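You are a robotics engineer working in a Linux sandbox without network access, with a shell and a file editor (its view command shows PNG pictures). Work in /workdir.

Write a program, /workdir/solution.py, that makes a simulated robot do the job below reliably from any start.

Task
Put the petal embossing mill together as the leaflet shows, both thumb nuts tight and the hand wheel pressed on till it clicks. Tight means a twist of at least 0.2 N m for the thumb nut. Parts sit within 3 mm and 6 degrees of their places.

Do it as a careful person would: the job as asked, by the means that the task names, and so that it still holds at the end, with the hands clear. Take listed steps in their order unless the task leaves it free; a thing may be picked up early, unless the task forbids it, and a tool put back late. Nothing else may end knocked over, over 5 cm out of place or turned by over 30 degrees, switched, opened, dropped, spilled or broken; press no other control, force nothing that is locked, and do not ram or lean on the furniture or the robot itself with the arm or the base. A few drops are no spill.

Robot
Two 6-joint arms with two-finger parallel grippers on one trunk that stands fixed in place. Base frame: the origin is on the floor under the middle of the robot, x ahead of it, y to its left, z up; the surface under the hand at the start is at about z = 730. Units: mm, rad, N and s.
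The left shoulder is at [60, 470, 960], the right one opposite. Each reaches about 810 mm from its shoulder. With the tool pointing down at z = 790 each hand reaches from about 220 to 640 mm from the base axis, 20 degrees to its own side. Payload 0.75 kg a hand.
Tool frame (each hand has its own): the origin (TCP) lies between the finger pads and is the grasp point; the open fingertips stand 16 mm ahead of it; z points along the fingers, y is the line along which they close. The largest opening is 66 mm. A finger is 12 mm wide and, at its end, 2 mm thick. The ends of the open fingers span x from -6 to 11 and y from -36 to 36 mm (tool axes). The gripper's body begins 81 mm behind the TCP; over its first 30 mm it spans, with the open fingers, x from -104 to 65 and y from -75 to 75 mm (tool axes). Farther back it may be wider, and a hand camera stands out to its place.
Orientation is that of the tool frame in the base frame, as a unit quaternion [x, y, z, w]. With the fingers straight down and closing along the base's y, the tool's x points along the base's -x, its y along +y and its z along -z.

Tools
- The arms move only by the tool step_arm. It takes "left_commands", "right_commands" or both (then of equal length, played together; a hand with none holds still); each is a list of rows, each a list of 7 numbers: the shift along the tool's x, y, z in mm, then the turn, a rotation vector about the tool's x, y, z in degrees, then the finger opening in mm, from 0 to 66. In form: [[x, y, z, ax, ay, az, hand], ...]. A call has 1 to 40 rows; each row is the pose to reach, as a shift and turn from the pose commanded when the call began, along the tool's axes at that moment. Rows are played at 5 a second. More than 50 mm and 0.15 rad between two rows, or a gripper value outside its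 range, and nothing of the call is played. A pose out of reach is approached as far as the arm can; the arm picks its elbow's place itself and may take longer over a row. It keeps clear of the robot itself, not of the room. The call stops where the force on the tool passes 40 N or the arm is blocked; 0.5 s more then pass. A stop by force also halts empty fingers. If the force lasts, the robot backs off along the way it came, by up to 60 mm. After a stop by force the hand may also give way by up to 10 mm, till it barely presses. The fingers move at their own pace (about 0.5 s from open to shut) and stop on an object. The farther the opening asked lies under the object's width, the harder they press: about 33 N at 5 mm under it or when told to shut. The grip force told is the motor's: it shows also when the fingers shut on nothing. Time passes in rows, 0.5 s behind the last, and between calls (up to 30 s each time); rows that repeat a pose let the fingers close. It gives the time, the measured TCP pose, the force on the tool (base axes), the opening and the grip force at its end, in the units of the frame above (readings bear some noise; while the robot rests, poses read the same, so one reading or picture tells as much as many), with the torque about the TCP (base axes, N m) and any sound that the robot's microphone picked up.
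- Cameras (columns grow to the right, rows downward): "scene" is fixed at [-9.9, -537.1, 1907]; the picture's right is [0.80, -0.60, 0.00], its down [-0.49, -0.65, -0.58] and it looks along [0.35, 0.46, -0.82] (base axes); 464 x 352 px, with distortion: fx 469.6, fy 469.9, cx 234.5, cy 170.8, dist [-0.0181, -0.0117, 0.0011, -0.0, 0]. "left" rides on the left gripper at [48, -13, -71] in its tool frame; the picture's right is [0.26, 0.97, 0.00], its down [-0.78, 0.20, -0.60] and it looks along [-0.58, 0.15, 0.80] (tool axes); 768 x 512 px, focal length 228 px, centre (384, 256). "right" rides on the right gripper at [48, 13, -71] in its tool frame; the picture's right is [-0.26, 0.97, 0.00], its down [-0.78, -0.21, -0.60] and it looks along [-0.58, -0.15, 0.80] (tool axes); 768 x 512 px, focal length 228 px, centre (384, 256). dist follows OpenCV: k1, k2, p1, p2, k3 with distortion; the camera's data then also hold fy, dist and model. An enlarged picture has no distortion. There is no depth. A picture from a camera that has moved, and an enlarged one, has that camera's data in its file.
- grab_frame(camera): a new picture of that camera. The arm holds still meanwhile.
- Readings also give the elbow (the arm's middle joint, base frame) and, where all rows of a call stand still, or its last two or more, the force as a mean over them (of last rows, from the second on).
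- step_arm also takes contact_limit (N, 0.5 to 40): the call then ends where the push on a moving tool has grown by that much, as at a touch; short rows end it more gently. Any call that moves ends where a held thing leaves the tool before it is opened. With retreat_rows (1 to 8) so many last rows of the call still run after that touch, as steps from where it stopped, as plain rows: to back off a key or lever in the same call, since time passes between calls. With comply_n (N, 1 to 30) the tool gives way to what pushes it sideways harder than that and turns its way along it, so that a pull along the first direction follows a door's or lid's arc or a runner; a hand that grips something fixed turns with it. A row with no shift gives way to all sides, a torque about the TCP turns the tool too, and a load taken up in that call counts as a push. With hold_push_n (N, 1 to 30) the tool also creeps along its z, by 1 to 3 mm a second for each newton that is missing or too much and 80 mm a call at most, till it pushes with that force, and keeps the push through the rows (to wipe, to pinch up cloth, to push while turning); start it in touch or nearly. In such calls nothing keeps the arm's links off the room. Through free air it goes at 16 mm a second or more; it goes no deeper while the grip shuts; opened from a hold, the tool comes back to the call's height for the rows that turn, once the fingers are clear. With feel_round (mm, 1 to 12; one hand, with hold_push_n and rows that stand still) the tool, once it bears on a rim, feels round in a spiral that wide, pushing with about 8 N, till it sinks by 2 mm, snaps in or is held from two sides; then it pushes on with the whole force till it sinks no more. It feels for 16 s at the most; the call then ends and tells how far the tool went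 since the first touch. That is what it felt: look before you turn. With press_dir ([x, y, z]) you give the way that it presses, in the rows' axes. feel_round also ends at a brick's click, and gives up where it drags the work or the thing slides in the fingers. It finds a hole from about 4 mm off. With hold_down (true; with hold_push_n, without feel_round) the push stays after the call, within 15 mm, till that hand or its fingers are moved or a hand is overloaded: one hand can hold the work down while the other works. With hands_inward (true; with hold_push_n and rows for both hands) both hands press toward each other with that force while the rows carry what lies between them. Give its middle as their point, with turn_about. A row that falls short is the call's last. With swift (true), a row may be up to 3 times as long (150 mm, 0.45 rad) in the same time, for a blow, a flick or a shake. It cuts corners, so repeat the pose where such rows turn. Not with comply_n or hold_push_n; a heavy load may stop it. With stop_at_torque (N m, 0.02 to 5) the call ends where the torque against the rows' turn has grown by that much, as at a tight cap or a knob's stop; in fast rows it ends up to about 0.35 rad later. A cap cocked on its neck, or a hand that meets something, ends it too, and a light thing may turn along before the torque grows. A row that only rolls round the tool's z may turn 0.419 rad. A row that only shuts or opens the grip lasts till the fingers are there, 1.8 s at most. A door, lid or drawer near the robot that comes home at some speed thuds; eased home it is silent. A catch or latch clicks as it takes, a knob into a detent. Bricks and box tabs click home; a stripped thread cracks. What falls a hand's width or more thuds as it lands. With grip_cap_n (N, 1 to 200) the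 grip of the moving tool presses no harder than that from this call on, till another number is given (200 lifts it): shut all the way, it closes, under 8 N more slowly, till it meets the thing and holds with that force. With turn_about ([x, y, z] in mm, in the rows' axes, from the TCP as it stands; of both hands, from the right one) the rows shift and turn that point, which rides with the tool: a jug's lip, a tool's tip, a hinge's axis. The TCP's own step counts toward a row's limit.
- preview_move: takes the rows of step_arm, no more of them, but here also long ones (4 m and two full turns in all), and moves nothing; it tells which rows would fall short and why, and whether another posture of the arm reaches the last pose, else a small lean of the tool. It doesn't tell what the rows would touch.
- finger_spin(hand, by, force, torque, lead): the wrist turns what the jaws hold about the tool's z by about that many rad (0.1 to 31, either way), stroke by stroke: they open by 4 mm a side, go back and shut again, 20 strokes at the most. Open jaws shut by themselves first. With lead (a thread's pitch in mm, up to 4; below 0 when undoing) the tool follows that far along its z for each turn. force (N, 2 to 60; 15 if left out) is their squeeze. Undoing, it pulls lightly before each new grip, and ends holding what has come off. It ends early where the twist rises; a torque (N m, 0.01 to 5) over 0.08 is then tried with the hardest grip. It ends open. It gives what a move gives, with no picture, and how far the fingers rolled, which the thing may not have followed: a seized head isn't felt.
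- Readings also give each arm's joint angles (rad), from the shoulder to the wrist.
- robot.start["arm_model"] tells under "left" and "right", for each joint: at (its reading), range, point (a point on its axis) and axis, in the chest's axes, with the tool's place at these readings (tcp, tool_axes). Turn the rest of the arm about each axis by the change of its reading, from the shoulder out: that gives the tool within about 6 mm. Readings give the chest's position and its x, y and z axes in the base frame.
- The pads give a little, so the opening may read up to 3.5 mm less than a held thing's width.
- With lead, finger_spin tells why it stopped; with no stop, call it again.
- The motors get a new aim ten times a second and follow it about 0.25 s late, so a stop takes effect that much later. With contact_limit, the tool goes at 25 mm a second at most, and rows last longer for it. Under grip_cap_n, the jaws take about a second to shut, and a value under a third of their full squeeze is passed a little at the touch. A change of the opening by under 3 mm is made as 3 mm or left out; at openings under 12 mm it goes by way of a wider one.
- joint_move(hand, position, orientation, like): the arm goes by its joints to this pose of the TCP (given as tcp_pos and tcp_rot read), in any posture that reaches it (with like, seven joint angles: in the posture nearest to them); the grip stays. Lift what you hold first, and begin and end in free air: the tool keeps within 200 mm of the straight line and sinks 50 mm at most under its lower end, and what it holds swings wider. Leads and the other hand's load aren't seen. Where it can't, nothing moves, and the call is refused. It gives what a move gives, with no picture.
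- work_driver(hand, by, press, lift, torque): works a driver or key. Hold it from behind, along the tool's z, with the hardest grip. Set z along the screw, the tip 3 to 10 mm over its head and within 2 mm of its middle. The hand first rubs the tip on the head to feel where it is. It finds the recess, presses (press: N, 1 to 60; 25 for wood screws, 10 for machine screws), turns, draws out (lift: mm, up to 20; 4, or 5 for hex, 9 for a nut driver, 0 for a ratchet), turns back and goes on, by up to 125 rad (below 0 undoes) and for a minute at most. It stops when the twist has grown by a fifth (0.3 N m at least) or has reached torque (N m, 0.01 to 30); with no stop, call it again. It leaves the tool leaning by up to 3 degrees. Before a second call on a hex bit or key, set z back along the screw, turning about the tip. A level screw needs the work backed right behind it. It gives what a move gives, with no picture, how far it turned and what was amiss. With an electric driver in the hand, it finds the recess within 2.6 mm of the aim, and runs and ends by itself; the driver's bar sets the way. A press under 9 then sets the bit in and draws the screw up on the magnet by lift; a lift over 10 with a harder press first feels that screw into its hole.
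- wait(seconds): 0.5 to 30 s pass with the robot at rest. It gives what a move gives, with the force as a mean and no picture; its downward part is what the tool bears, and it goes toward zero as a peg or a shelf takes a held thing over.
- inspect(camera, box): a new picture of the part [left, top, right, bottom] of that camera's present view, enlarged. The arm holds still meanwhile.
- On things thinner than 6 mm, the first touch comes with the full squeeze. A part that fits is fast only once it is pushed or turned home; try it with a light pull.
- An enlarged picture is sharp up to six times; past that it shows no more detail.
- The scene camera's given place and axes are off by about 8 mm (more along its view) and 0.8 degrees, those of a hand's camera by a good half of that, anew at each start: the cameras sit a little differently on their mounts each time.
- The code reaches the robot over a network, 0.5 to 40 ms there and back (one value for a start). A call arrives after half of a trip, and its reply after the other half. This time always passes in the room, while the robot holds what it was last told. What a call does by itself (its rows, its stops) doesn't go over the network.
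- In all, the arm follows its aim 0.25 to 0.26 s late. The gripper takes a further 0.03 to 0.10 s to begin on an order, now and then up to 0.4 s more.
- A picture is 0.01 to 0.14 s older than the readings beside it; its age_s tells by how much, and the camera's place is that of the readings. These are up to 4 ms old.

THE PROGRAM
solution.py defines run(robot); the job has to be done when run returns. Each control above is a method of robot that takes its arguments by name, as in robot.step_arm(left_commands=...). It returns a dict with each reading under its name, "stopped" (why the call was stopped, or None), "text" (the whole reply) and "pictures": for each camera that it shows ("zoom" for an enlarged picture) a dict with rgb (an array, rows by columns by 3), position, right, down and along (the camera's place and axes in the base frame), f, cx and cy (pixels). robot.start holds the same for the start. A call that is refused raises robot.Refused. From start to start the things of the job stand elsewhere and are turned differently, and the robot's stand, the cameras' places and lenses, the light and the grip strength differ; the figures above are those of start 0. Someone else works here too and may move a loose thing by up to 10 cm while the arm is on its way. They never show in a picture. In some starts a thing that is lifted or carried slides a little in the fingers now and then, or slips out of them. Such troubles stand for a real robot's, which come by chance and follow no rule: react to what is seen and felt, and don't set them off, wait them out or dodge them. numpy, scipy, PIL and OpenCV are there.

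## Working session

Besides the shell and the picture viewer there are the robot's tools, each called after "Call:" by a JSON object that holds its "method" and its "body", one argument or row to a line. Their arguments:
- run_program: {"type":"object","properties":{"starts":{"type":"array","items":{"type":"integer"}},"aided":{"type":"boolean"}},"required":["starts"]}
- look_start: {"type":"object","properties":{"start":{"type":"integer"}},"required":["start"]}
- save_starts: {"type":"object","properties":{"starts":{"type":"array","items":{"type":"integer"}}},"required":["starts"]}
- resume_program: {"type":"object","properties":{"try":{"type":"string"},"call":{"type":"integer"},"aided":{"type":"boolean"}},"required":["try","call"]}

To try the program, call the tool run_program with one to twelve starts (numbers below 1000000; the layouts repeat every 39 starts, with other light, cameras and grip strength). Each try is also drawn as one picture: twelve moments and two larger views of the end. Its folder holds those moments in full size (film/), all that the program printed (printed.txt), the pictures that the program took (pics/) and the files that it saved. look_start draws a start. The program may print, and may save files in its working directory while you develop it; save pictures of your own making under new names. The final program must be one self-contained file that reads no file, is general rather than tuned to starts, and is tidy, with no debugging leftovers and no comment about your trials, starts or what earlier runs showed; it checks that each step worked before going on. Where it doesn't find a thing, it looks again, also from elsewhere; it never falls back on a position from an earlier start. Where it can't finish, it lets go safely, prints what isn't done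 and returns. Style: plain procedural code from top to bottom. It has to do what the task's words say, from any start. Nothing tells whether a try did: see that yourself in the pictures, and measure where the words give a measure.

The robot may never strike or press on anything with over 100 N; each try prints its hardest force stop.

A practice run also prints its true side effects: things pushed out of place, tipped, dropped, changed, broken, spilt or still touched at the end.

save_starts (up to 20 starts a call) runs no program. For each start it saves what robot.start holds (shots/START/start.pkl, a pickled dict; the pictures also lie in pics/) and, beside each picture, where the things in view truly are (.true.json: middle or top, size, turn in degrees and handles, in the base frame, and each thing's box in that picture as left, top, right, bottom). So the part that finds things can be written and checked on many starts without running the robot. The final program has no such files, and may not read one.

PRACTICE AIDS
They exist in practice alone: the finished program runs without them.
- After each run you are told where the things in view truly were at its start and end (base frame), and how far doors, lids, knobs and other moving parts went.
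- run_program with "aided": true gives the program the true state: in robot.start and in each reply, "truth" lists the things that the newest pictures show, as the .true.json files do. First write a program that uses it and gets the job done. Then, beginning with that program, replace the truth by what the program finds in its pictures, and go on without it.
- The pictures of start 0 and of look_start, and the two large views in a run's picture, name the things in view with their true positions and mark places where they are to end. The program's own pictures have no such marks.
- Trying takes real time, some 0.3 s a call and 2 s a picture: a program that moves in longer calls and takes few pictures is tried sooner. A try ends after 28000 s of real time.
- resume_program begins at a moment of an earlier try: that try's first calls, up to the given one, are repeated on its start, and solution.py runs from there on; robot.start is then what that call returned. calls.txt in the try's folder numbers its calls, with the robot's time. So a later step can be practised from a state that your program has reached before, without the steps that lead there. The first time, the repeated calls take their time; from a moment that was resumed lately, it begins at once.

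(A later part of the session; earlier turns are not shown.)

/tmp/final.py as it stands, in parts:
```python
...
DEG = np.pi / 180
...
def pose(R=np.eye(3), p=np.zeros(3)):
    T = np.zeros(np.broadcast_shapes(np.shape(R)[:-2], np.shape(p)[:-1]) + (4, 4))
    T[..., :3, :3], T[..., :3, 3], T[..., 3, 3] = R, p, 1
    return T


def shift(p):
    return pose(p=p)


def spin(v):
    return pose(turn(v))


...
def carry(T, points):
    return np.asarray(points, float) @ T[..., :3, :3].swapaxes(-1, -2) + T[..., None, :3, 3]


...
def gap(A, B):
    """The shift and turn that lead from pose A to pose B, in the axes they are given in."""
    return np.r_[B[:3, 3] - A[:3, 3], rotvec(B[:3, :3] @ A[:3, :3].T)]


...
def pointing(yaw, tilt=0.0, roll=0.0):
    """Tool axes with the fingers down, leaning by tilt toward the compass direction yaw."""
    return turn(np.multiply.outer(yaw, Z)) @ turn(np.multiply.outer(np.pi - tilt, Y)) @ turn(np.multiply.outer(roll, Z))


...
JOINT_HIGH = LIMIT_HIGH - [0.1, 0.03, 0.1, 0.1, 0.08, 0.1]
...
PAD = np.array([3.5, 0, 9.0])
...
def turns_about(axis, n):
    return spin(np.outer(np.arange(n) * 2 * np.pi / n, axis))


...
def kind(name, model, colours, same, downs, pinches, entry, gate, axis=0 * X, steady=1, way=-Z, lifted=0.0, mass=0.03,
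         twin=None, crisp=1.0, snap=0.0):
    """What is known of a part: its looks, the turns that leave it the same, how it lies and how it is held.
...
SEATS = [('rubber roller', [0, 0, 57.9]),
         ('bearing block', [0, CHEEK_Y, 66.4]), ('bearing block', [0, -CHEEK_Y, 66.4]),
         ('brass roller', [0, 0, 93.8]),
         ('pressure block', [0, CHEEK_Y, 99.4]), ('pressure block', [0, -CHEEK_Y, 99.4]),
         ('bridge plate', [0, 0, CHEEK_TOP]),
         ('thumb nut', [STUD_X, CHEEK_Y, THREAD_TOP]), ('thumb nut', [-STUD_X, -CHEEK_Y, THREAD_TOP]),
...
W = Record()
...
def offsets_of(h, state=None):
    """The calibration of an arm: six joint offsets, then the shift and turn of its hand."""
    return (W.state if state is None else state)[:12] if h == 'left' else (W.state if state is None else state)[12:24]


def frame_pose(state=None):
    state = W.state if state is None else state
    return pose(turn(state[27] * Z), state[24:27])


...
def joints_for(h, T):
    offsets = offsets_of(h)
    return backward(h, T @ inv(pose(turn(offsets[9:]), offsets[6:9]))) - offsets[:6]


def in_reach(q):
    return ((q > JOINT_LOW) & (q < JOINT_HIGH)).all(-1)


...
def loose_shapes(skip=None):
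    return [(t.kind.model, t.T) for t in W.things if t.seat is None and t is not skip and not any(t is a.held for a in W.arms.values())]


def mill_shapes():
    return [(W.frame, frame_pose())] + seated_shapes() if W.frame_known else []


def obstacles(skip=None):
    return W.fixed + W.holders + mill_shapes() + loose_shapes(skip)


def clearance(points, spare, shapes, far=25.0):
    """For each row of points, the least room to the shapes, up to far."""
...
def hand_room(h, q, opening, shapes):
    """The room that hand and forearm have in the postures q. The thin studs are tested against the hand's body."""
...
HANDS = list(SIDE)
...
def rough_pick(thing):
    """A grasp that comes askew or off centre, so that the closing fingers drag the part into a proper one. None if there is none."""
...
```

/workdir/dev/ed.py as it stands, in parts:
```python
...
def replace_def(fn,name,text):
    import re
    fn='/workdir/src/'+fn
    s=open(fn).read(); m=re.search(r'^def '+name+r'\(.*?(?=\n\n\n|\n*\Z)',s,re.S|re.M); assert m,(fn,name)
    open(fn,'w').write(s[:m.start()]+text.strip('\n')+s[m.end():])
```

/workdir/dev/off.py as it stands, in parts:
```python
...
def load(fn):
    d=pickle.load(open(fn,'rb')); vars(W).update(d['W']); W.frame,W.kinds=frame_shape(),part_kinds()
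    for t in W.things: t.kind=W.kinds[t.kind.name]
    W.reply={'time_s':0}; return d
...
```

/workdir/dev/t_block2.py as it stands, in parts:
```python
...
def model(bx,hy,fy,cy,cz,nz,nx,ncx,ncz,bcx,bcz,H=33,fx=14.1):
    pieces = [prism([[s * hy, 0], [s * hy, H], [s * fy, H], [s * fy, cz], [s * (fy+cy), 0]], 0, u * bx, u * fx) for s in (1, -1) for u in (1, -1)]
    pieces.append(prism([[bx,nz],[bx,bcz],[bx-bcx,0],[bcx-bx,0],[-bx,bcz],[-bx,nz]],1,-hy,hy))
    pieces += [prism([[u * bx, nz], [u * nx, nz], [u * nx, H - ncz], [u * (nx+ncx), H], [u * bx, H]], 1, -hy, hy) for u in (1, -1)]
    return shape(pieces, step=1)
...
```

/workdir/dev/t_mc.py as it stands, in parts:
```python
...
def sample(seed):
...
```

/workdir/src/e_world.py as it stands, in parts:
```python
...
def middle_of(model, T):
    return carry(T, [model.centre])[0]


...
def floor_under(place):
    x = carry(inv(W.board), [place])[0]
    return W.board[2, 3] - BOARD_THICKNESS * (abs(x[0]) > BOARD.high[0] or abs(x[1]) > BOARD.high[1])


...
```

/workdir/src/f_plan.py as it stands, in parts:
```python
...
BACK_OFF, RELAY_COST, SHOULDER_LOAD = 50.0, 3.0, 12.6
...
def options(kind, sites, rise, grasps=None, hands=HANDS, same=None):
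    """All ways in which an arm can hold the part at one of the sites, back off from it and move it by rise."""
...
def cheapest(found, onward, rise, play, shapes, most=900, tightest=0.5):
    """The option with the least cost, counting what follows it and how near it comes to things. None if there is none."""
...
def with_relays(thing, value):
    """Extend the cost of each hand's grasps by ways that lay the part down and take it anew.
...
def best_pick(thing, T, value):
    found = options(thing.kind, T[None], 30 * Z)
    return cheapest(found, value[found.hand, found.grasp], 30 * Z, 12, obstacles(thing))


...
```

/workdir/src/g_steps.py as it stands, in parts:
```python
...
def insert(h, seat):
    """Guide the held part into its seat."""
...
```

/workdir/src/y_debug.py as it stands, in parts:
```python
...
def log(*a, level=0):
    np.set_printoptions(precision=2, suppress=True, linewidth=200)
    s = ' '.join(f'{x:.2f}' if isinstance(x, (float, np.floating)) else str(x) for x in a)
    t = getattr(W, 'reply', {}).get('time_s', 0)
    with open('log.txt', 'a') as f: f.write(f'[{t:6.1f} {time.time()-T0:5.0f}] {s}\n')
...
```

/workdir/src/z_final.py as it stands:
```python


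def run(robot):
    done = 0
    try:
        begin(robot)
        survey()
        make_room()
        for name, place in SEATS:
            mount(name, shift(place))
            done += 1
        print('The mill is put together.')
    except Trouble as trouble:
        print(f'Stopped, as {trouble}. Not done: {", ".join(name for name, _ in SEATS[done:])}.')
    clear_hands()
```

```bash
cd /workdir; for s in 23 28; do echo == $s; grep -n -E "hemmed|TROUBLE|=====|stopped|pick plan|direct|relay" runs/031_start$s/log.txt | cut -c1-200 | head -48; done
```

```text
== 23
53:[ 168.4   241] hemmed in thumb nut [674.45  96.44 739.89]
54:[ 168.4   241] direct thumb nut None seat [0.24 2.74]
55:[ 168.4   242] TROUBLE there is no way to take the thumb nut
56:[ 168.4   243] hemmed in feed table [649.16 -90.75 736.65]
57:[ 168.4   243] direct feed table None seat [0.44 1.37]
58:[ 168.4   243] pick plan right 1.75 rough True width 8.00 tool z [ 0.27  0.74 -0.62] x [-0.21 -0.58 -0.78] q [ 0.42  1.04  1.06  1.08  0.67 -1.65]
72:[ 196.2   278] relay plan 4.28 [391.48 -50.23 739.38] up [-0.  0.  1.]
79:[ 210.0   303] ===== 0 rubber roller
80:[ 210.0   304] direct rubber roller ('left', np.float64(1.6822616600157911)) seat [1.46 5.94]
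81:[ 210.0   304] pick plan left 1.68 rough False width 33.20 tool z [-0.08 -0.24 -0.97] x [ 0.03 -0.97  0.24] q [0.23 0.54 1.89 0.35 0.76 1.61]
128:[ 252.7   377] ===== 1 bearing block
129:[ 252.7   378] direct bearing block ('left', np.float64(1.2402971699014316)) seat [0.82  inf]
130:[ 252.7   378] pick plan left 1.24 rough False width 19.10 tool z [ 0.31 -0.23 -0.92] x [-0.73  0.57 -0.38] q [ 0.22  0.55  1.91  0.46  0.34 -0.81]
185:[ 293.2   460] ===== 2 bearing block
186:[ 293.2   460] direct bearing block ('right', np.float64(2.0749611615165002)) seat [ inf 1.31]
187:[ 293.2   460] pick plan right 2.07 rough False width 19.10 tool z [-0.44  0.42 -0.79] x [-0.57  0.55  0.61] q [0.49 1.   1.12 0.58 1.32 0.95]
243:[ 341.1   560] ===== 3 brass roller
244:[ 341.1   562] direct brass roller ('right', np.float64(5.456317015224698)) seat [1.27 4.4 ]
245:[ 341.1   562] pick plan right 5.46 rough False width 33.20 tool z [ 0.07 -0.71 -0.71] x [-0.06 -0.71  0.7 ] q [ 0.8   0.93  1.3  -0.63  1.49 -0.58]
259:[ 358.1   592] relay plan 6.49 [390.67  69.76 755.71] up [-0.09  0.    1.  ]
267:[ 379.5   628] direct brass roller ('left', np.float64(1.6557576759753099)) seat [1.27 4.4 ]
268:[ 379.5   628] pick plan left 1.66 rough False width 33.20 tool z [ 0.4   0.32 -0.86] x [0.76 0.39 0.51] q [ 1.1   0.92  1.23 -0.6   1.16 -1.2 ]
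315:[ 435.4   717] ===== 4 pressure block
316:[ 435.4   718] direct pressure block ('left', np.float64(2.3738506225549787)) seat [1.53  inf]
317:[ 435.4   718] pick plan left 2.37 rough False width 19.10 tool z [-0.42 -0.26 -0.87] x [-0.74 -0.46  0.5 ] q [0.58 0.77 1.54 0.51 1.1  0.9 ]
367:[ 475.1   790] ===== 5 pressure block
368:[ 475.1   790] direct pressure block None seat [3.88 1.54]
369:[ 475.1   791] pick plan right 2.96 rough True width 32.00 tool z [ 0.49  0.37 -0.79] x [0.63 0.48 0.61] q [0.21 1.11 0.93 0.48 0.56 2.27]
376:[ 496.3   814] TROUBLE the pressure block lies differently now
377:[ 496.3   814] direct pressure block None seat [3.88 1.54]
378:[ 496.3   815] pick plan right 2.06 rough True width 32.00 tool z [ 0.54  0.39 -0.74] x [0.65 0.37 0.67] q [0.19 1.07 1.03 0.65 0.45 2.18]
382:[ 499.0   819] TROUBLE the pressure block lies differently now
383:[ 499.0   819] direct pressure block None seat [3.88 1.54]
384:[ 499.0   820] pick plan right 1.59 rough True width 32.00 tool z [ 0.46  0.42 -0.78] x [0.72 0.33 0.61] q [0.18 1.1  0.93 0.57 0.6  2.34]
388:[ 501.5   823] TROUBLE the pressure block lies differently now
389:[ 501.5   824] direct pressure block None seat [3.88 1.54]
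390:[ 501.5   824] pick plan right 2.03 rough True width 32.00 tool z [ 0.5   0.35 -0.79] x [0.65 0.45 0.61] q [0.21 1.08 0.97 0.46 0.52 2.3 ]
405:[ 515.8   846] relay plan 13.10 [ 499.01 -129.46  748.93] up [-0. -1.  0.]
412:[ 538.8   883] direct pressure block None seat [3.88 1.54]
413:[ 538.8   883] pick plan right 12.83 rough False width 28.20 tool z [ 0.14 -0.   -0.99] x [-0.99 -0.   -0.14] q [ 0.69  0.93  1.11 -0.15  0.99  0.68]
418:[ 551.0   900] TROUBLE the pressure block is not where it was
419:[ 551.0   901] direct pressure block None seat [3.88 1.54]
420:[ 551.0   901] pick plan right 8.38 rough False width 16.00 tool z [ 0.03  0.6  -0.8 ] x [0.04 0.8  0.6 ] q [0.36 0.78 1.61 0.93 0.72 1.17]
434:[ 567.5   924] relay plan 6.60 [ 515.01 -129.46  753.48] up [-1.  0.  0.]
442:[ 583.5   951] direct pressure block ('right', np.float64(1.915659436048579)) seat [3.88 1.54]
443:[ 583.5   951] pick plan right 1.92 rough False width 19.10 tool z [ 0.5   0.   -0.86] x [-0.86  0.   -0.5 ] q [ 0.8   0.78  1.49 -0.73  0.58  1.26]
493:[ 620.8  1021] ===== 6 bridge plate
494:[ 620.8  1021] direct bridge plate ('left', np.float64(2.732605667083367)) seat [1.23 3.08]
== 28
63:[ 175.4   257] hemmed in pressure block [601.77  15.56 738.73]
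64:[ 175.4   258] direct pressure block None seat [0.14  inf]
65:[ 175.4   259] TROUBLE there is no way to take the pressure block
66:[ 175.4   260] ===== 0 rubber roller
67:[ 175.4   261] direct rubber roller ('left', np.float64(0.47939316614078503)) seat [0.27  inf]
68:[ 175.4   261] pick plan left 0.48 rough False width 33.20 tool z [-0.08 -0.24 -0.97] x [ 0.02 -0.97  0.24] q [0.11 0.45 2.09 0.39 0.74 1.4 ]
114:[ 223.9   341] ===== 1 bearing block
115:[ 223.9   341] direct bearing block None seat [0.45  inf]
116:[ 223.9   342] pick plan left 8.66 rough False width 33.00 tool z [-0.46  0.4  -0.79] x [-0.6   0.51  0.61] q [ 0.56  0.65  1.92 -0.12  1.26 -0.06]
130:[ 243.3   370] relay plan 6.41 [334.7  358.15 753.26] up [-1.  0.  0.]
137:[ 260.3   403] direct bearing block ('left', np.float64(1.7576504521215004)) seat [0.45  inf]
138:[ 260.3   403] pick plan left 1.76 rough False width 19.10 tool z [-0.61  0.01 -0.79] x [-0.79 -0.01  0.61] q [0.27 0.71 1.74 0.14 1.37 0.21]
209:[ 315.8   519] ===== 2 bearing block
210:[ 315.8   519] direct bearing block ('right', np.float64(3.2672957306408126)) seat [1.17 1.62]
211:[ 315.8   519] pick plan right 3.27 rough False width 19.10 tool z [ 0.66 -0.25 -0.71] x [-0.66  0.25 -0.71] q [ 1.14  0.59  2.09 -1.2   0.87  2.52]
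261:[ 358.6   600] stopped stopped (right hand): the force on the tool passed its limit at 40 N (the readings are from after the stop); the commanded pose is now the measured one [ -8.1 -17.   -0.4] [
262:[ 362.3   607] TROUBLE the right arm was stopped: stopped (right hand): the force on the tool passed its limit at 40 N (the readings are from after the stop); the commanded pose is now the measure
308:[ 388.2   662] ===== 3 brass roller
309:[ 388.2   666] direct brass roller None seat [0.3 inf]
310:[ 388.2   666] pick plan right 4.05 rough False width 33.20 tool z [ 0.09  0.   -1.  ] x [ 0. -1. -0.] q [ 0.69  0.53  1.84 -0.07  0.73 -0.82]
324:[ 407.5   694] relay plan 3.56 [350.68  -1.85 755.49] up [-0.09  0.    1.  ]
330:[ 423.9   722] direct brass roller ('left', np.float64(0.3879932980851081)) seat [0.3 inf]
331:[ 423.9   722] pick plan left 0.39 rough False width 33.20 tool z [ 0.06 -0.27 -0.96] x [-0.5   0.82 -0.26] q [ 0.98  0.79  1.38  0.13  0.75 -0.13]
377:[ 463.4   790] ===== 4 pressure block
381:[ 469.3   799] direct pressure block ('left', np.float64(1.7497153721240462)) seat [1.01  inf]
382:[ 469.3   799] pick plan left 1.75 rough False width 19.10 tool z [ 0.23  0.11 -0.97] x [0.88 0.4  0.26] q [ 0.27  0.95  1.08 -0.23  0.95 -2.31]
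431:[ 503.1   856] ===== 5 pressure block
432:[ 503.1   857] direct pressure block None seat [1.52 1.6 ]
433:[ 503.1   858] TROUBLE there is no way to take the pressure block
437:[ 507.2   865] direct pressure block None seat [1.52 1.6 ]
438:[ 507.2   866] TROUBLE there is no way to take the pressure block
442:[ 510.6   873] direct pressure block None seat [1.52 1.6 ]
443:[ 510.6   874] TROUBLE there is no way to take the pressure block
447:[ 514.1   881] direct pressure block None seat [1.52 1.6 ]
448:[ 514.1   882] TROUBLE there is no way to take the pressure block
452:[ 517.5   889] direct pressure block None seat [1.52 1.6 ]
453:[ 517.5   890] TROUBLE there is no way to take the pressure block
457:[ 520.9   896] direct pressure block None seat [1.52 1.6 ]
458:[ 520.9   898] TROUBLE there is no way to take the pressure block
462:[ 520.9   903] direct pressure block None seat [1.52 1.6 ]
463:[ 520.9   905] TROUBLE there is no way to take the pressure block
467:[ 520.9   910] direct pressure block None seat [1.52 1.6 ]
468:[ 520.9   911] TROUBLE there is no way to take the pressure block
```

```bash
cd /workdir; ls runs/031_start23 | grep -v show_ | head -30; ls runs/031_start23/film; python3 -c "
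import cv2,numpy as np,glob
a=[cv2.imread(f'runs/031_start{s}/pics/000_scene.png') for s in (23,28)]
cv2.imwrite('/tmp/m.jpg',cv2.resize(np.hstack(a),None,fx=1.8,fy=1.8,interpolation=cv2.INTER_CUBIC))"; cat dev/t_plan.py; grep -c FAIL /tmp/mc.txt; wc -l /tmp/mc.txt
```

```text
calls.txt
drives.pkl
film
film.png
log.txt
pics
printed.txt
solution.py
state.pkl
state_0.pkl
state_1.pkl
state_2.pkl
state_3.pkl
state_4.pkl
state_5.pkl
state_6.pkl
state_7.pkl
state_8.pkl
00_0s.png
01_52s.png
02_87s.png
03_146s.png
04_190s.png
05_275s.png
06_340s.png
07_469s.png
08_589s.png
09_813s.png
10_951s.png
11_1065s.png
import sys,re; sys.path.insert(0,'/workdir/dev')
from off import *
d=load('/workdir/runs/026_start4/state_0.pkl')
B0=W.board.copy(); fixed0,leaf0,hold0=W.fixed,W.leaflet,W.holders
rel=[(t.kind,inv(B0)@t.T) for t in W.things if t.kind.lifted]
NAMES={'brass vein roller':'brass roller'}
def setup(n,rng):
    J=json.load(open(f'/workdir/shots/{n}/pics/000_scene.true.json'))['things']
    b=[t for t in J if t['name']=='purple craft board'][0]['centre']
    B=shift([b[0],b[1],739.]); M=B@inv(B0); W.board=B
    W.state=np.r_[np.zeros(24),b[0]+30,b[1],739,0]
    W.fixed=[fixed0[0]]+[(m,M@T) for m,T in fixed0[1:]]; W.leaflet=[(m,M@T) for m,T in leaf0]; W.holders=[(m,M@T) for m,T in hold0]
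    W.things=[Record(kind=k,T=B@T,seat=None) for k,T in rel]
    for t in J:
        k=W.kinds.get(t['name'])
        if k is None or k.lifted: continue
        h=t['foot_top_z'][1]-t['foot_top_z'][0]
        r=k.rests[0] if t['tilt']<60 else min(k.rests[1:],key=lambda R:abs(np.ptp(carry(R,k.model.corners)[:,2])-h))
        T=shift([*t['centre'][:2],max(730,t['foot_top_z'][0])])@spin((t['yaw']+90)*DEG*Z)@r
        W.things.append(Record(kind=k,T=T,seat=None,tilt=t['tilt']))
    for h,a in W.arms.items(): a.held=None; a.q=home(h)
if __name__=='__main__':
  S.log=lambda *a,**k:None
  for n in map(int,sys.argv[1:]):
    setup(n,None); out=[]; t0=time.time()
    for k,(name,place) in enumerate(SEATS):
        for thing in [t for t in W.things if t.kind.name==name and not t.kind.lifted]:
            if hemmed_in(thing,k):
                try:
                    c=plan_pick(thing,shift(place)); arm=W.arms[c.h]
                    arm.held,arm.grip,arm.width=thing,c.grip if c.rough else inv(c.T)@thing.T,c.final
                    r=plan_relay(c.h,shift(place)); thing.T=shift(-3*Z)@r.T@arm.grip; arm.held=None
                    out.append(f'OUT {name[:4]} {c.h[0]}{c.cost:.1f} {c.rough} to {thing.T[:2,3].round()}')
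                except Trouble as t: out.append(f'OUT FAIL {t}')
    for name,place in SEATS:
        if not any(t.kind.name==name and t.seat is None for t in W.things): out.append(name+' none'); W.things.append(Record(kind=W.kinds[name],T=None,seat=shift(place))); continue
        S.missing=lambda n:0
        seat=shift(place); thing=choose(name,seat); at=middle_of(thing.kind.model,thing.T)[:2].round(); steps=[]
        try:
            for _ in range(4):
                c=plan_pick(thing,seat); arm=W.arms[c.h]
                arm.held,arm.grip,arm.width=thing,inv(c.T)@thing.T,c.width
                if c.rough: arm.grip,arm.width=c.grip,c.final
                f=seat_options(thing.kind,seat,present_grasp(c.h),[c.h])
                steps.append(f'{c.h[0]}{c.cost:.1f}'+'ROUGH'*c.rough)
                if len(f.cost) and not c.rough:
                    i=np.argmin(f.cost); steps.append(f'>{f.cost[i]:.1f}/{np.arccos(-f.T[i,2,2])/DEG:.0f}d'); arm.held=None; break
                r=plan_relay(c.h,seat); thing.T=shift(-3*Z)@r.T@arm.grip; arm.held=None
            else: steps.append('LOOP')
        except Trouble as t:
            steps.append(f'FAIL {t} at {at} tilt {getattr(thing,"tilt",0)}')
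            for a in W.arms.values(): a.held=None
        thing.seat=seat if name!='thumb nut' else shift((BRIDGE_TOP-THREAD_TOP)*Z)@seat
        out.append(name[:4]+':'+','.join(steps))
    print(n,W.state[24:26],f'{time.time()-t0:.0f}s',' | '.join(out),flush=True)
8
596 /tmp/mc.txt
```

View /tmp/m.jpg

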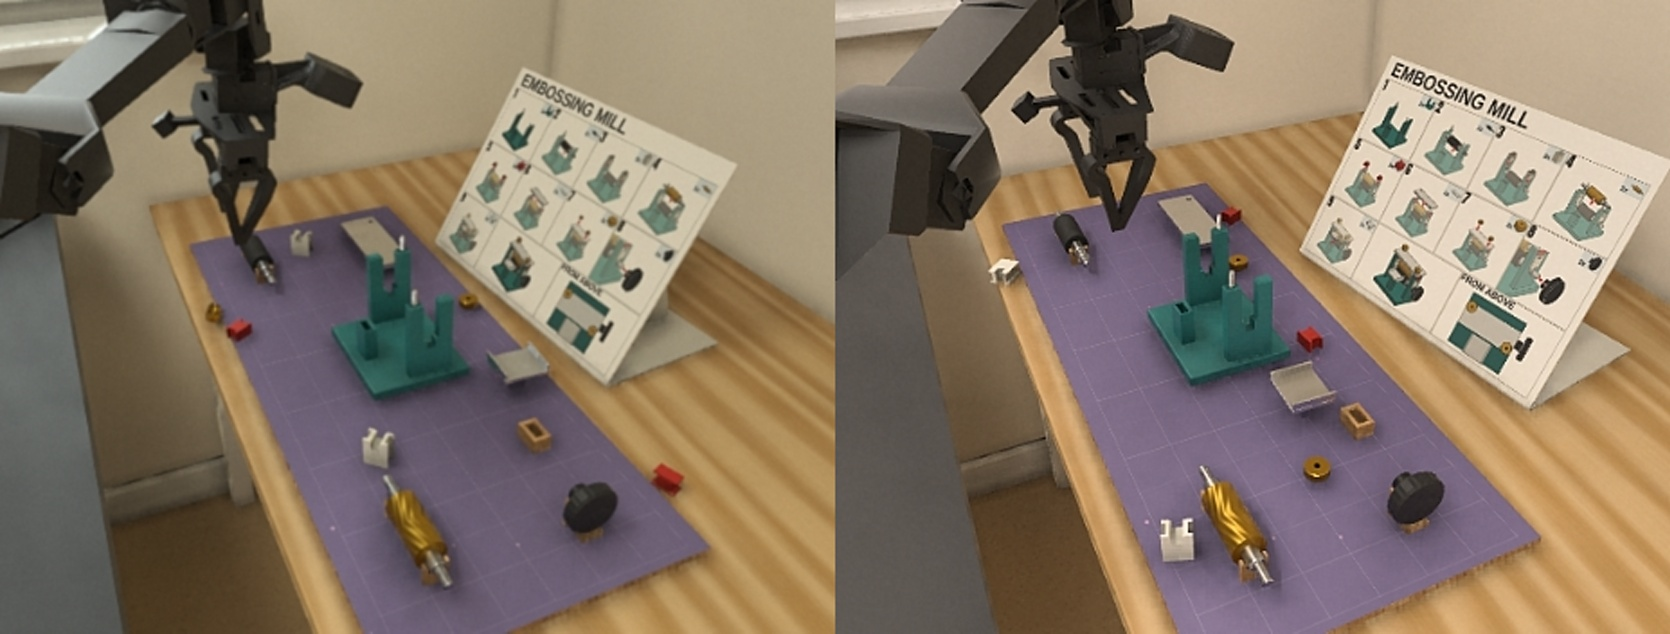

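```bash
cd /workdir; grep FAIL /tmp/mc.txt; grep -c rough /tmp/mc.txt; grep -v '^$' runs/031_start23/printed.txt | tail -5 | cut -c1-300; cat dev/t_rough.py
```

```text
18 feed table [617.   1. 761.] rel [107. -79.] FAIL 1s
40 pressure block [677. -42. 747.] rel [117. -72.] FAIL 0s
63 pressure block [638. -32. 747.] rel [128. -62.] FAIL 0s
103 pressure block [631. -30. 747.] rel [121. -60.] FAIL 0s
163 pressure block [624. -10. 747.] rel [114. -40.] FAIL 0s
398 feed table [592.  12. 761.] rel [ 82. -68.] FAIL 9s
434 feed table [586.  36. 761.] rel [76.  6.] FAIL 9s
514 feed table [625.  30. 761.] rel [115.   0.] FAIL 5s
23
GAVE UP there is no way to take the thumb nut
from t_mc import *
def tell(tag,th):
    t0=time.time(); c=rough_pick(th)
    if c is None: print(tag,th.kind.name,'FAIL %.0fs'%(time.time()-t0),flush=True); return
    mis=gap(c.T@c.grip,th.T)
    print(tag,th.kind.name,c.h,'cost %.1f'%c.cost,'w',c.width,c.final,'z',c.T[:3,2],'y',c.T[:3,1],'turn',mis[3:]/DEG,'room %.1f'%hand_room(c.h,joints_for(c.h,c.T)[None],min(66,c.width+12),obstacles(th))[0],'%.0fs'%(time.time()-t0),flush=True)
seeds=[int(l.split()[0]) for l in open('/tmp/mc.txt') if 'FAIL' in l]+[int(l.split()[0]) for l in open('/tmp/mc.txt') if 'rough' in l][:8]
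for s in seeds: tell(s,sample(s)[0])
for n,name,x in ((14,'feed table',600),(18,'feed table',600),(5,'pressure block',540)):
    setup(n,None); tell(f'L{n}',[t for t in W.things if t.kind.name==name and t.T[0,3]>x][0])
load('/workdir/runs/029_start3/state_5.pkl'); tell('s3',[t for t in W.things if t.kind.name=='pressure block' and t.seat is None][0])
load('/workdir/runs/030_start13/state.pkl'); k=W.kinds['bridge plate']
for c,up,yaw in (([596.64,251.33,751.54],[-0.26,0,.97],-2.17),([596.59,252.51,754.43],[.22,.09,.97],176.76)):
    th=Record(kind=k,T=pose(turn(yaw*DEG*Z)@align(unit(up),Z),c)@shift(-k.model.centre),seat=None); W.things=[t for t in W.things if t.kind.name!='bridge plate']+[th]; tell('s13',th)
```

```bash
cd /workdir; cat > dev/hard.py <<'E'
from t_mc import *
S.log=lambda *a,**k:None
def cases(which=None):
    def near(name,p): return min([t for t in W.things if t.kind.name==name and t.seat is None],key=lambda t:np.linalg.norm(t.T[:2,3]-p))
    for tag in which or ['23','28','28b','s3',40,63,103,163,18,398,434,514]:
        if tag=='23': load('/workdir/runs/031_start23/state_0.pkl'); th=near('thumb nut',[674,96])
        elif tag=='28': load('/workdir/runs/031_start28/state_0.pkl'); th=near('pressure block',[600,16])
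        elif tag=='28b': load('/workdir/runs/031_start28/state_5.pkl'); th=near('pressure block',[600,16])
        elif tag=='s3': load('/workdir/runs/029_start3/state_5.pkl'); th=near('pressure block',[619,-9])
        else: th=sample(int(tag))[0]
        yield tag,th
E
cat > dev/t_probe.py <<'E'
from hard import *
import pickle
print([ (j['range']) for j in pickle.load(open('/workdir/shots/0/start.pkl','rb'))['arm_model']['left']['joints']] if 0 else str(pickle.load(open('/workdir/shots/0/start.pkl','rb'))['arm_model']['left'])[:1200])
rng=np.random.default_rng(0)
for tag,th in cases(['23','28','28b','s3',40,63,103,163]):
    c=middle_of(th.kind.model,th.T); top=carry(th.T,th.kind.model.corners)[:,2].max()
    print(tag,th.kind.name,c,'rel',c-frame_pose()[:3,3],'offs',offsets_of('left')[:6]/DEG,offsets_of('right')[:6]/DEG)
    for hi in (1.185,1.215):
        S.JOINT_HIGH[1]=hi; out=[]
        for mode in ('grasp','top'):
            N=60000
            yaw,tilt,roll=rng.uniform([-1.6,0.3,-3.14],[1.6,1.2,3.14],(N,3)).T
            R=pointing(yaw,tilt,roll)
            if mode=='grasp': T=pose(R,c+[0,0,3])@shift(-PAD); op=40; keep=np.abs(R[:,2,1])<0.35
            else: T=pose(R,np.r_[c[:2],top+2]+rng.uniform(-7,7,(N,3))*[1,1,0])@shift([-4,0,-14.3]); op=0; keep=np.ones(N,bool)
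            best=(-99,)
            for h in HANDS:
                q=joints_for(h,T); i=np.flatnonzero(in_reach(q)&keep)[:3000]
                if not len(i): continue
                room=np.concatenate([hand_room(h,q[j],op,obstacles(th)) for j in np.array_split(i,len(i)//300+1)]); k=i[np.argmax(room)]
                best=max(best,(round(room.max(),1),h,len(i),(room>0).sum(),'yaw',round(yaw[k]/DEG),'tilt',round(tilt[k]/DEG),'roll',round(roll[k]/DEG),q[k].round(2).tolist()))
            print('  ',hi,mode,*best,flush=True)
E
cd dev && time python3 t_probe.py
```

```text
{'at': [0.69342, 0.07645, 0.0, 1.4111, -0.0014, 1.66696, 0.69202], 'range': [[-3.05433, 3.05433], [-1.81514, 1.22173], [0.0, 0.0], [0.03491, 3.10669], [-3.05433, 3.05433], [-1.8326, 2.19911], [-3.05433, 3.05433]], 'point': [[60.0, 470.0, -48.0], [60.0, 470.0, 0.0], [60.0, 470.0, 0.0], [123.3, 417.4, 294.6], [276.6, 290.0, 311.2], [353.2, 226.3, 319.5], [352.3, 227.3, 214.8]], 'axis': [[0.0, 0.0, -1.0], [0.6392, 0.7691, 0.0], [0.0, 0.0, 0.0], [0.6392, 0.7691, 0.0], [-0.7664, 0.6369, -0.0832], [0.6391, 0.7691, 0.0013], [0.0091, -0.0093, 0.9999]], 'slides': [False, False, False, False, False, False, False], 'tcp': [351.5, 228.2, 119.8], 'tool_axes': [[-1.0, 0.0004, 0.0083], [0.0005, 1.0, 0.0093], [-0.0083, 0.0093, -0.9999]]}
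23 thumb nut [674.43  96.41 747.39] rel [118.08  65.68   8.05] offs [-0.41 -0.15  0.08  1.1   1.27 -3.87] [-0.93 -0.44  0.38  3.27  0.7   2.01]
   1.185 grasp -4.5 left 1057 0 yaw -32 tilt 42 roll 150 [0.55, 1.18, 0.79, -0.01, 0.42, -2.56]
   1.185 top 12.9 left 3000 42 yaw -59 tilt 48 roll 19 [0.43, 1.17, 0.8, 0.8, 0.59, -1.43]
   1.215 grasp -4.1 left 1617 0 yaw -49 tilt 51 roll 24 [0.47, 1.18, 0.86, 0.87, 0.37, -1.46]
   1.215 top 10.6 left 3000 61 yaw -54 tilt 48 roll 33 [0.45, 1.21, 0.72, 0.72, 0.54, -1.53]
28 pressure block [601.71  15.6  746.73] rel [ 85.53 -61.98   7.57] offs [-0.11  0.07 -0.32  0.82 -1.53 -1.18] [-0.03  0.2  -0.25 -0.72 -0.82 -0.18]
   1.185 grasp -7.4 left 2471 0 yaw -56 tilt 40 roll 29 [0.64, 1.18, 0.77, 0.39, 0.59, -1.09]
   1.185 top 0.3 left 3000 2 yaw -50 tilt 37 roll 40 [0.67, 1.11, 0.84, 0.2, 0.6, -1.03]
   1.215 grasp -6.3 right 1115 0 yaw 55 tilt 49 roll -19 [0.67, 1.21, 0.78, 0.65, 0.41, -1.13]
   1.215 top 1.0 left 3000 1 yaw -56 tilt 36 roll 41 [0.65, 1.18, 0.68, 0.27, 0.74, -1.17]
28b pressure block [599.28  16.75 746.32] rel [ 84.18 -59.8    7.56] offs [ 0.02  0.07 -0.31  0.87 -1.55 -1.12] [-0.04 -0.32  0.53 -0.77 -1.11 -0.06]
   1.185 grasp -8.4 right 467 0 yaw 52 tilt 57 roll -22 [0.68, 1.17, 0.94, 1.35, 0.22, -1.84]
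   1.185 top -4.1 right 3000 0 yaw 67 tilt 52 roll -120 [0.62, 1.17, 0.87, 1.04, 0.51, 2.86]
   1.215 grasp -7.3 right 1118 0 yaw 57 tilt 49 roll -17 [0.67, 1.21, 0.78, 0.7, 0.42, -1.17]
   1.215 top -3.1 right 3000 0 yaw 60 tilt 52 roll -130 [0.63, 1.17, 0.87, 0.95, 0.42, 2.86]
s3 pressure block [619.18  -9.07 746.92] rel [110.46 -35.63   7.91] offs [ 0.94  0.15 -0.13 -1.4  -0.89  5.18] [ 0.17  0.08 -0.05 -1.69  0.71 -0.59]
   1.185 grasp -9.1 right 577 0 yaw 49 tilt 49 roll -14 [0.65, 1.18, 0.83, 0.52, 0.3, -0.84]
   1.185 top -1.9 right 3000 0 yaw 63 tilt 57 roll -115 [0.55, 1.18, 0.9, 1.31, 0.46, 2.71]
   1.215 grasp -8.4 right 1211 0 yaw 56 tilt 47 roll -159 [0.61, 1.21, 0.77, 0.68, 0.45, 2.68]
   1.215 top 2.4 right 3000 5 yaw 65 tilt 53 roll -115 [0.55, 1.19, 0.84, 1.11, 0.51, 2.89]
40 pressure block [677.42 -41.84 747.  ] rel [117.42 -71.84   8.  ] offs [0. 0. 0. 0. 0. 0.] [0. 0. 0. 0. 0. 0.]
   1.185 grasp -99
   1.185 top -99
   1.215 grasp -99
   1.215 top -0.3 right 130 0 yaw 45 tilt 55 roll 91 [0.54, 1.21, 0.81, 0.87, 0.26, 0.59]
63 pressure block [638.44 -32.09 747.  ] rel [128.44 -62.09   8.  ] offs [0. 0. 0. 0. 0. 0.] [0. 0. 0. 0. 0. 0.]
   1.185 grasp -7.2 right 477 0 yaw 50 tilt 55 roll -1 [0.58, 1.18, 0.91, 1.15, 0.26, -1.32]
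   1.185 top 7.9 right 3000 81 yaw 53 tilt 50 roll -31 [0.56, 1.16, 0.85, 0.78, 0.4, -1.53]
   1.215 grasp -2.0 right 1146 0 yaw 53 tilt 51 roll 8 [0.57, 1.2, 0.81, 0.83, 0.38, -0.88]
   1.215 top 11.1 right 3000 125 yaw 65 tilt 50 roll -128 [0.51, 1.21, 0.78, 0.93, 0.59, 2.79]
103 pressure block [631.18 -29.74 747.  ] rel [121.18 -59.74   8.  ] offs [0. 0. 0. 0. 0. 0.] [0. 0. 0. 0. 0. 0.]
   1.185 grasp -6.0 right 880 0 yaw 55 tilt 56 roll -25 [0.57, 1.18, 0.92, 1.29, 0.34, -1.94]
   1.185 top 6.8 right 3000 62 yaw 62 tilt 48 roll 121 [0.53, 1.16, 0.84, 0.85, 0.54, 0.96]
   1.215 grasp -3.5 right 1534 0 yaw 58 tilt 51 roll -11 [0.56, 1.21, 0.79, 0.86, 0.46, -1.29]
   1.215 top 8.2 right 3000 106 yaw 61 tilt 44 roll -113 [0.56, 1.21, 0.71, 0.62, 0.62, -2.89]
163 pressure block [623.59  -9.82 747.  ] rel [113.59 -39.82   8.  ] offs [0. 0. 0. 0. 0. 0.] [0. 0. 0. 0. 0. 0.]
   1.185 grasp -9.2 right 240 0 yaw 48 tilt 54 roll -21 [0.64, 1.18, 0.9, 0.89, 0.2, -1.37]
   1.185 top -0.5 right 3000 0 yaw 56 tilt 43 roll -127 [0.61, 1.18, 0.76, 0.5, 0.54, -2.93]
   1.215 grasp -8.4 right 902 0 yaw 55 tilt 57 roll -19 [0.6, 1.2, 0.88, 1.28, 0.32, -1.8]
   1.215 top 0.3 right 3000 1 yaw 65 tilt 55 roll -45 [0.55, 1.17, 0.88, 1.17, 0.51, -2.27]
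real	0m58.183s
user	1m49.952s
sys	0m5.258s
```

```bash
cd /workdir; cat > dev/t_probe2.py <<'E'
from hard import *
orig=S.cheapest
def why(c,th):
    q=joints_for(c.h,c.T)[None]; op=min(66,c.width+12)
    return ' '.join(f'{n}{hand_room(c.h,q,op,sh)[0]:.1f}' for n,sh in (('floor',W.fixed),('mill',mill_shapes()),('loose',loose_shapes(th)),('hold',W.holders),('leaf',W.leaflet)))
for tag,th in cases(sys.argv[1:]):
    for hi,alone in ((1.185,0),(1.21,0),(1.185,1)):
        S.JOINT_HIGH[1]=hi
        S.cheapest=lambda f,o,r,p,sh,most=900,tightest=0.5: orig(f,o,r,p,W.fixed+W.holders+mill_shapes() if alone else sh,most,-12)
        t0=time.time(); c=rough_pick(th)
        if c is None: print(tag,hi,alone,'FAIL'); continue
        mis=gap(c.T@c.grip,th.T)
        print(tag,hi,alone,c.h,'cost %.1f'%c.cost,'w',c.width,c.final,'z',c.T[:3,2],'y',c.T[:3,1],'turn',(mis[3:]/DEG).round(),why(c,th),'%.0fs'%(time.time()-t0),flush=True)
E
cd dev && time python3 t_probe2.py
```

```text
23 1.185 0 left cost 26.7 w 32.0 26.4 z [ 0.57 -0.42 -0.71] y [ 0.59  0.81 -0.  ] turn [ 0. -0. 36.] floor2.5 mill-7.0 loose25.0 hold25.0 leaf25.0 1s
23 1.21 0 left cost 22.7 w 52.0 26.4 z [ 0.54 -0.58 -0.61] y [0.74 0.68 0.  ] turn [  0.  -0. -28.] floor3.1 mill-5.3 loose10.6 hold25.0 leaf25.0 1s
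23 1.185 1 left cost 26.7 w 32.0 26.4 z [ 0.57 -0.42 -0.71] y [ 0.59  0.81 -0.  ] turn [ 0. -0. 36.] floor2.5 mill-7.0 loose25.0 hold25.0 leaf25.0 1s
28 1.185 0 left cost 33.1 w 36.0 19.1 z [ 0.44 -0.56 -0.7 ] y [0.79 0.62 0.01] turn [ -0.   0. -33.] floor-0.5 mill-9.2 loose25.0 hold25.0 leaf25.0 2s
28 1.21 0 right cost 30.1 w 40.0 19.1 z [ 0.44  0.66 -0.61] y [-0.83  0.56  0.  ] turn [-0. -1. 39.] floor3.5 mill-8.0 loose-5.1 hold15.4 leaf25.0 2s
28 1.185 1 left cost 33.1 w 36.0 19.1 z [ 0.44 -0.56 -0.7 ] y [0.79 0.62 0.01] turn [ -0.   0. -33.] floor-0.5 mill-9.2 loose25.0 hold25.0 leaf25.0 2s
28b 1.185 0 right cost 38.4 w 40.0 19.1 z [ 0.49  0.62 -0.61] y [-0.8   0.6  -0.02] turn [ 0.  1. 42.] floor1.3 mill-10.5 loose-8.8 hold19.1 leaf25.0 1s
28b 1.21 0 right cost 29.1 w 40.0 19.1 z [ 0.43  0.67 -0.61] y [-0.84  0.54 -0.  ] turn [-0. -0. 38.] floor3.0 mill-7.7 loose-6.0 hold15.8 leaf25.0 1s
28b 1.185 1 right cost 38.4 w 40.0 19.1 z [ 0.49  0.62 -0.61] y [-0.8   0.6  -0.02] turn [ 0.  1. 42.] floor1.3 mill-10.5 loose-8.8 hold19.1 leaf25.0 1s
s3 1.185 0 right cost 39.4 w 36.0 19.1 z [ 0.51  0.61 -0.61] y [-0.74  0.67  0.05] turn [ -2.  -1. -26.] floor2.1 mill-10.3 loose25.0 hold25.0 leaf25.0 0s
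s3 1.21 0 right cost 37.1 w 36.0 19.1 z [ 0.43  0.67 -0.61] y [-0.84  0.55  0.01] turn [  0.   0. -36.] floor3.7 mill-9.3 loose25.0 hold25.0 leaf25.0 0s
s3 1.185 1 right cost 39.4 w 36.0 19.1 z [ 0.51  0.61 -0.61] y [-0.74  0.67  0.05] turn [ -2.  -1. -26.] floor2.1 mill-10.3 loose25.0 hold25.0 leaf25.0 0s
40 1.185 0 FAIL
40 1.21 0 FAIL
40 1.185 1 FAIL
63 1.185 0 right cost 26.0 w 40.0 19.1 z [ 0.54  0.58 -0.61] y [-0.73  0.68  0.  ] turn [ -0.  -0. -45.] floor2.5 mill-6.7 loose25.0 hold15.4 leaf25.0 0s
63 1.21 0 right cost 6.5 w 48.0 28.2 z [ 0.44  0.66 -0.61] y [-0.83  0.55 -0.  ] turn [ 0.  0. 36.] floor1.8 mill3.7 loose25.0 hold12.7 leaf21.5 0s
63 1.185 1 right cost 26.0 w 40.0 19.1 z [ 0.54  0.58 -0.61] y [-0.73  0.68  0.  ] turn [ -0.  -0. -45.] floor2.5 mill-6.7 loose25.0 hold15.4 leaf25.0 0s
103 1.185 0 right cost 22.6 w 44.0 19.1 z [ 0.53  0.6  -0.61] y [-0.73  0.68  0.04] turn [ -2.  -1. -20.] floor1.9 mill-5.5 loose25.0 hold14.9 leaf25.0 0s
103 1.21 0 right cost 9.6 w 56.0 19.1 z [ 0.47  0.64 -0.61] y [-0.8  0.6  0. ] turn [ -0.  -0. -26.] floor4.2 mill-0.6 loose25.0 hold14.7 leaf20.1 1s
103 1.185 1 right cost 22.6 w 44.0 19.1 z [ 0.53  0.6  -0.61] y [-0.73  0.68  0.04] turn [ -2.  -1. -20.] floor1.9 mill-5.5 loose25.0 hold14.9 leaf25.0 0s
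163 1.185 0 FAIL
163 1.21 0 right cost 38.7 w 40.0 28.2 z [ 0.48  0.52 -0.71] y [-0.74  0.68 -0.  ] turn [ 0.  0. 45.] floor2.0 mill-10.4 loose25.0 hold25.0 leaf25.0 0s
163 1.185 1 FAIL
18 1.185 0 right cost 5.6 w 24.0 2.3 z [ 0.34  0.71 -0.62] y [ 0.93 -0.14  0.35] turn [-11.  18.  57.] floor14.9 mill18.7 loose25.0 hold14.4 leaf25.0 4s
18 1.21 0 right cost 5.5 w 24.0 2.3 z [ 0.34  0.71 -0.62] y [ 0.93 -0.14  0.35] turn [-11.  18.  57.] floor14.9 mill18.7 loose25.0 hold14.4 leaf25.0 4s
18 1.185 1 right cost 5.6 w 24.0 2.3 z [ 0.34  0.71 -0.62] y [ 0.93 -0.14  0.35] turn [-11.  18.  57.] floor14.9 mill18.7 loose25.0 hold14.4 leaf25.0 4s
398 1.185 0 right cost 5.0 w 8.0 2.3 z [ 0.37  0.4  -0.84] y [-0.15 -0.87 -0.48] turn [-26.  12. -23.] floor25.0 mill8.1 loose25.0 hold25.0 leaf25.0 9s
398 1.21 0 right cost 4.9 w 8.0 2.3 z [ 0.37  0.4  -0.84] y [-0.15 -0.87 -0.48] turn [-26.  12. -23.] floor25.0 mill8.1 loose25.0 hold25.0 leaf25.0 9s
398 1.185 1 right cost 5.0 w 8.0 2.3 z [ 0.37  0.4  -0.84] y [-0.15 -0.87 -0.48] turn [-26.  12. -23.] floor25.0 mill8.1 loose25.0 hold25.0 leaf25.0 9s
434 1.185 0 left cost 9.9 w 36.0 2.3 z [ 0.05 -0.9  -0.44] y [ 0.96  0.17 -0.23] turn [12. -8. 68.] floor11.3 mill2.4 loose25.0 hold25.0 leaf25.0 13s
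434 1.21 0 left cost 9.8 w 36.0 2.3 z [ 0.05 -0.9  -0.44] y [ 0.96  0.17 -0.23] turn [12. -8. 68.] floor11.3 mill2.4 loose25.0 hold25.0 leaf25.0 13s
434 1.185 1 left cost 9.9 w 36.0 2.3 z [ 0.05 -0.9  -0.44] y [ 0.96  0.17 -0.23] turn [12. -8. 68.] floor11.3 mill2.4 loose25.0 hold25.0 leaf25.0 12s
514 1.185 0 left cost 12.3 w 32.0 2.3 z [ 0.24 -0.9  -0.37] y [ 0.95  0.29 -0.09] turn [ 4. -3. 57.] floor2.4 mill2.7 loose25.0 hold25.0 leaf25.0 5s
514 1.21 0 left cost 8.2 w 12.0 2.3 z [ 0.36 -0.58 -0.73] y [-0.59 -0.75  0.3 ] turn [17. -6. 22.] floor25.0 mill3.5 loose25.0 hold25.0 leaf25.0 6s
514 1.185 1 left cost 12.3 w 32.0 2.3 z [ 0.24 -0.9  -0.37] y [ 0.95  0.29 -0.09] turn [ 4. -3. 57.] floor2.4 mill2.7 loose25.0 hold25.0 leaf25.0 5s
real	1m52.860s
user	3m36.882s
sys	0m3.629s
```

```bash
cd /workdir; cat dev/ed.py; cat build.sh build_final.sh; cp -r src /tmp/src_031; grep -n "plan_pick\|put_down\|plan_relay\|seat_value" src/[a-h]*.py dev/t_plan.py
```

```text
def sub(fn,a,b,n=1):
    fn='/workdir/src/'+fn
    s=open(fn).read(); assert s.count(a)>=1,(fn,a)
    if n==1: assert s.count(a)==1,(fn,a,s.count(a))
    open(fn,'w').write(s.replace(a,b))
def replace_def(fn,name,text):
    import re
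    fn='/workdir/src/'+fn
    s=open(fn).read(); m=re.search(r'^def '+name+r'\(.*?(?=\n\n\n|\n*\Z)',s,re.S|re.M); assert m,(fn,name)
    open(fn,'w').write(s[:m.start()]+text.strip('\n')+s[m.end():])
#!/bin/bash
# usage: build.sh z_file
cd /workdir/src; cat [a-h]_*.py y_debug.py $1 > ../solution.py; python -m py_compile ../solution.py && wc -l ../solution.py
#!/bin/bash
cd /workdir/src; cat [a-h]_*.py z_final.py | grep -v '#D$' | python -c "
import sys,re
s=sys.stdin.read()
s=re.sub(r'except Trouble as trouble:\n(\s+)(continue|recover\(\)|troubles)',r'except Trouble:\n\1\2',s)
open('${1:-/workdir/solution.py}','w').write(s)"
python -m py_compile ${1:-/workdir/solution.py} && wc -l ${1:-/workdir/solution.py}
src/f_plan.py:131:def seat_value(kind, seat):
src/f_plan.py:161:def plan_pick(thing, seat):
src/f_plan.py:163:    value = seat_value(thing.kind, seat)
src/f_plan.py:189:def plan_relay(h, seat):
src/f_plan.py:192:    value = np.zeros((2, len(thing.kind.grasps))) if seat is None else seat_value(thing.kind, seat)
src/g_steps.py:84:def put_down(h, seat=None):
src/g_steps.py:88:        choice = plan_relay(h, seat)
src/g_steps.py:305:        choice = plan_pick(thing, seat)
src/g_steps.py:308:            return put_down(h, seat)
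src/g_steps.py:310:        return put_down(h)
src/g_steps.py:313:        return put_down(h, seat)
src/h_finish.py:76:                    put_down(pick(thing, plan_pick(thing, shift(place))), shift(place))
src/h_finish.py:106:                    put_down(h)
dev/t_plan.py:30:                    c=plan_pick(thing,shift(place)); arm=W.arms[c.h]
dev/t_plan.py:32:                    r=plan_relay(c.h,shift(place)); thing.T=shift(-3*Z)@r.T@arm.grip; arm.held=None
dev/t_plan.py:41:                c=plan_pick(thing,seat); arm=W.arms[c.h]
dev/t_plan.py:48:                r=plan_relay(c.h,seat); thing.T=shift(-3*Z)@r.T@arm.grip; arm.held=None
```

```bash
cd /workdir; cat > /tmp/e1.py <<'E'
import sys; sys.path.insert(0,'/workdir/dev')
from ed import *
replace_def('f_plan.py','plan_pick','''
def plan_pick(thing, value):
    """The proper grasp that leads on with the least trouble, value being the cost from each grasp on. None if there is none."""
    choice = best_pick(thing, thing.T, value)
    log('direct', thing.kind.name, choice and (choice.h, choice.cost), 'seat', value.min(1)) #D
    if choice is None or choice.cost > value.min() + RELAY_COST + 1.5:
        choice = best_pick(thing, thing.T, with_relays(thing, value)[0])
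    if choice:
        choice.rough, choice.final = False, choice.width
    return choice
''')
replace_def('f_plan.py','hemmed_in','''
def late_pick(thing, T, others):
    """The best proper grasp on a part at T once the mill is built up to the last of its kind. None if it is hemmed in."""
    step = max(k for k, (name, _) in enumerate(SEATS) if name == thing.kind.name)
    mill = [(W.frame, frame_pose())] + [(W.kinds[name].model, frame_pose() @ shift(place)) for name, place in SEATS[:step]]
    return cheapest(options(thing.kind, T[None], 30 * Z), 0, 30 * Z, 12, W.fixed + W.holders + mill + others)


def shoves(thing, plate):
    """Ways to shove a part into the open with the end of the plate: the plate's poses behind it, their costs, and the shift."""
    skin, leans, ways = carry(thing.T, thing.kind.model.skin), np.repeat(np.arange(-30, 31, 7.5) * DEG, 6), []
    foot = np.r_[skin[:, :2].mean(0), floor_under(skin.mean(0)) + 7]
    blades = spin(np.outer(leans + np.pi / 2, X)) @ np.tile(turns_about(Y, 2), (len(leans) // 2, 1, 1))
    sideways, outline = np.resize([0, 0, -12, -12, 12, 12], len(leans)), carry(blades, plate.kind.model.skin)
    bottom = outline[..., 2].min(1)
    front = np.where(outline[..., 2] < bottom[:, None] + np.ptp(skin[:, 2]), outline[..., 1], -np.inf).max(1)
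    blades, shapes = shift(np.c_[sideways, -front, -bottom]) @ blades, obstacles(thing)
    for heading in turns_about(Z, 18):
        way, ends = heading[:3, 1], []
        sites = shift(foot + (((skin - foot) @ way).min() - 9) * way) @ heading @ blades
        for length in range(0, 170, 12):
            free = clearance(carry(shift(length * way) @ sites, plate.kind.model.skin), 0, shapes) > 4
            if not free.any() or clearance((skin + length * way + 6 * Z)[None], 0, shapes)[0] < 2:
                break
            sites_left = sites[free]
            then = late_pick(thing, shift(length * way) @ thing.T, loose_shapes(thing)) if length % 24 == 0 and length > 30 else None
    return ways
''')
E
echo
```

```text
(no output)
```

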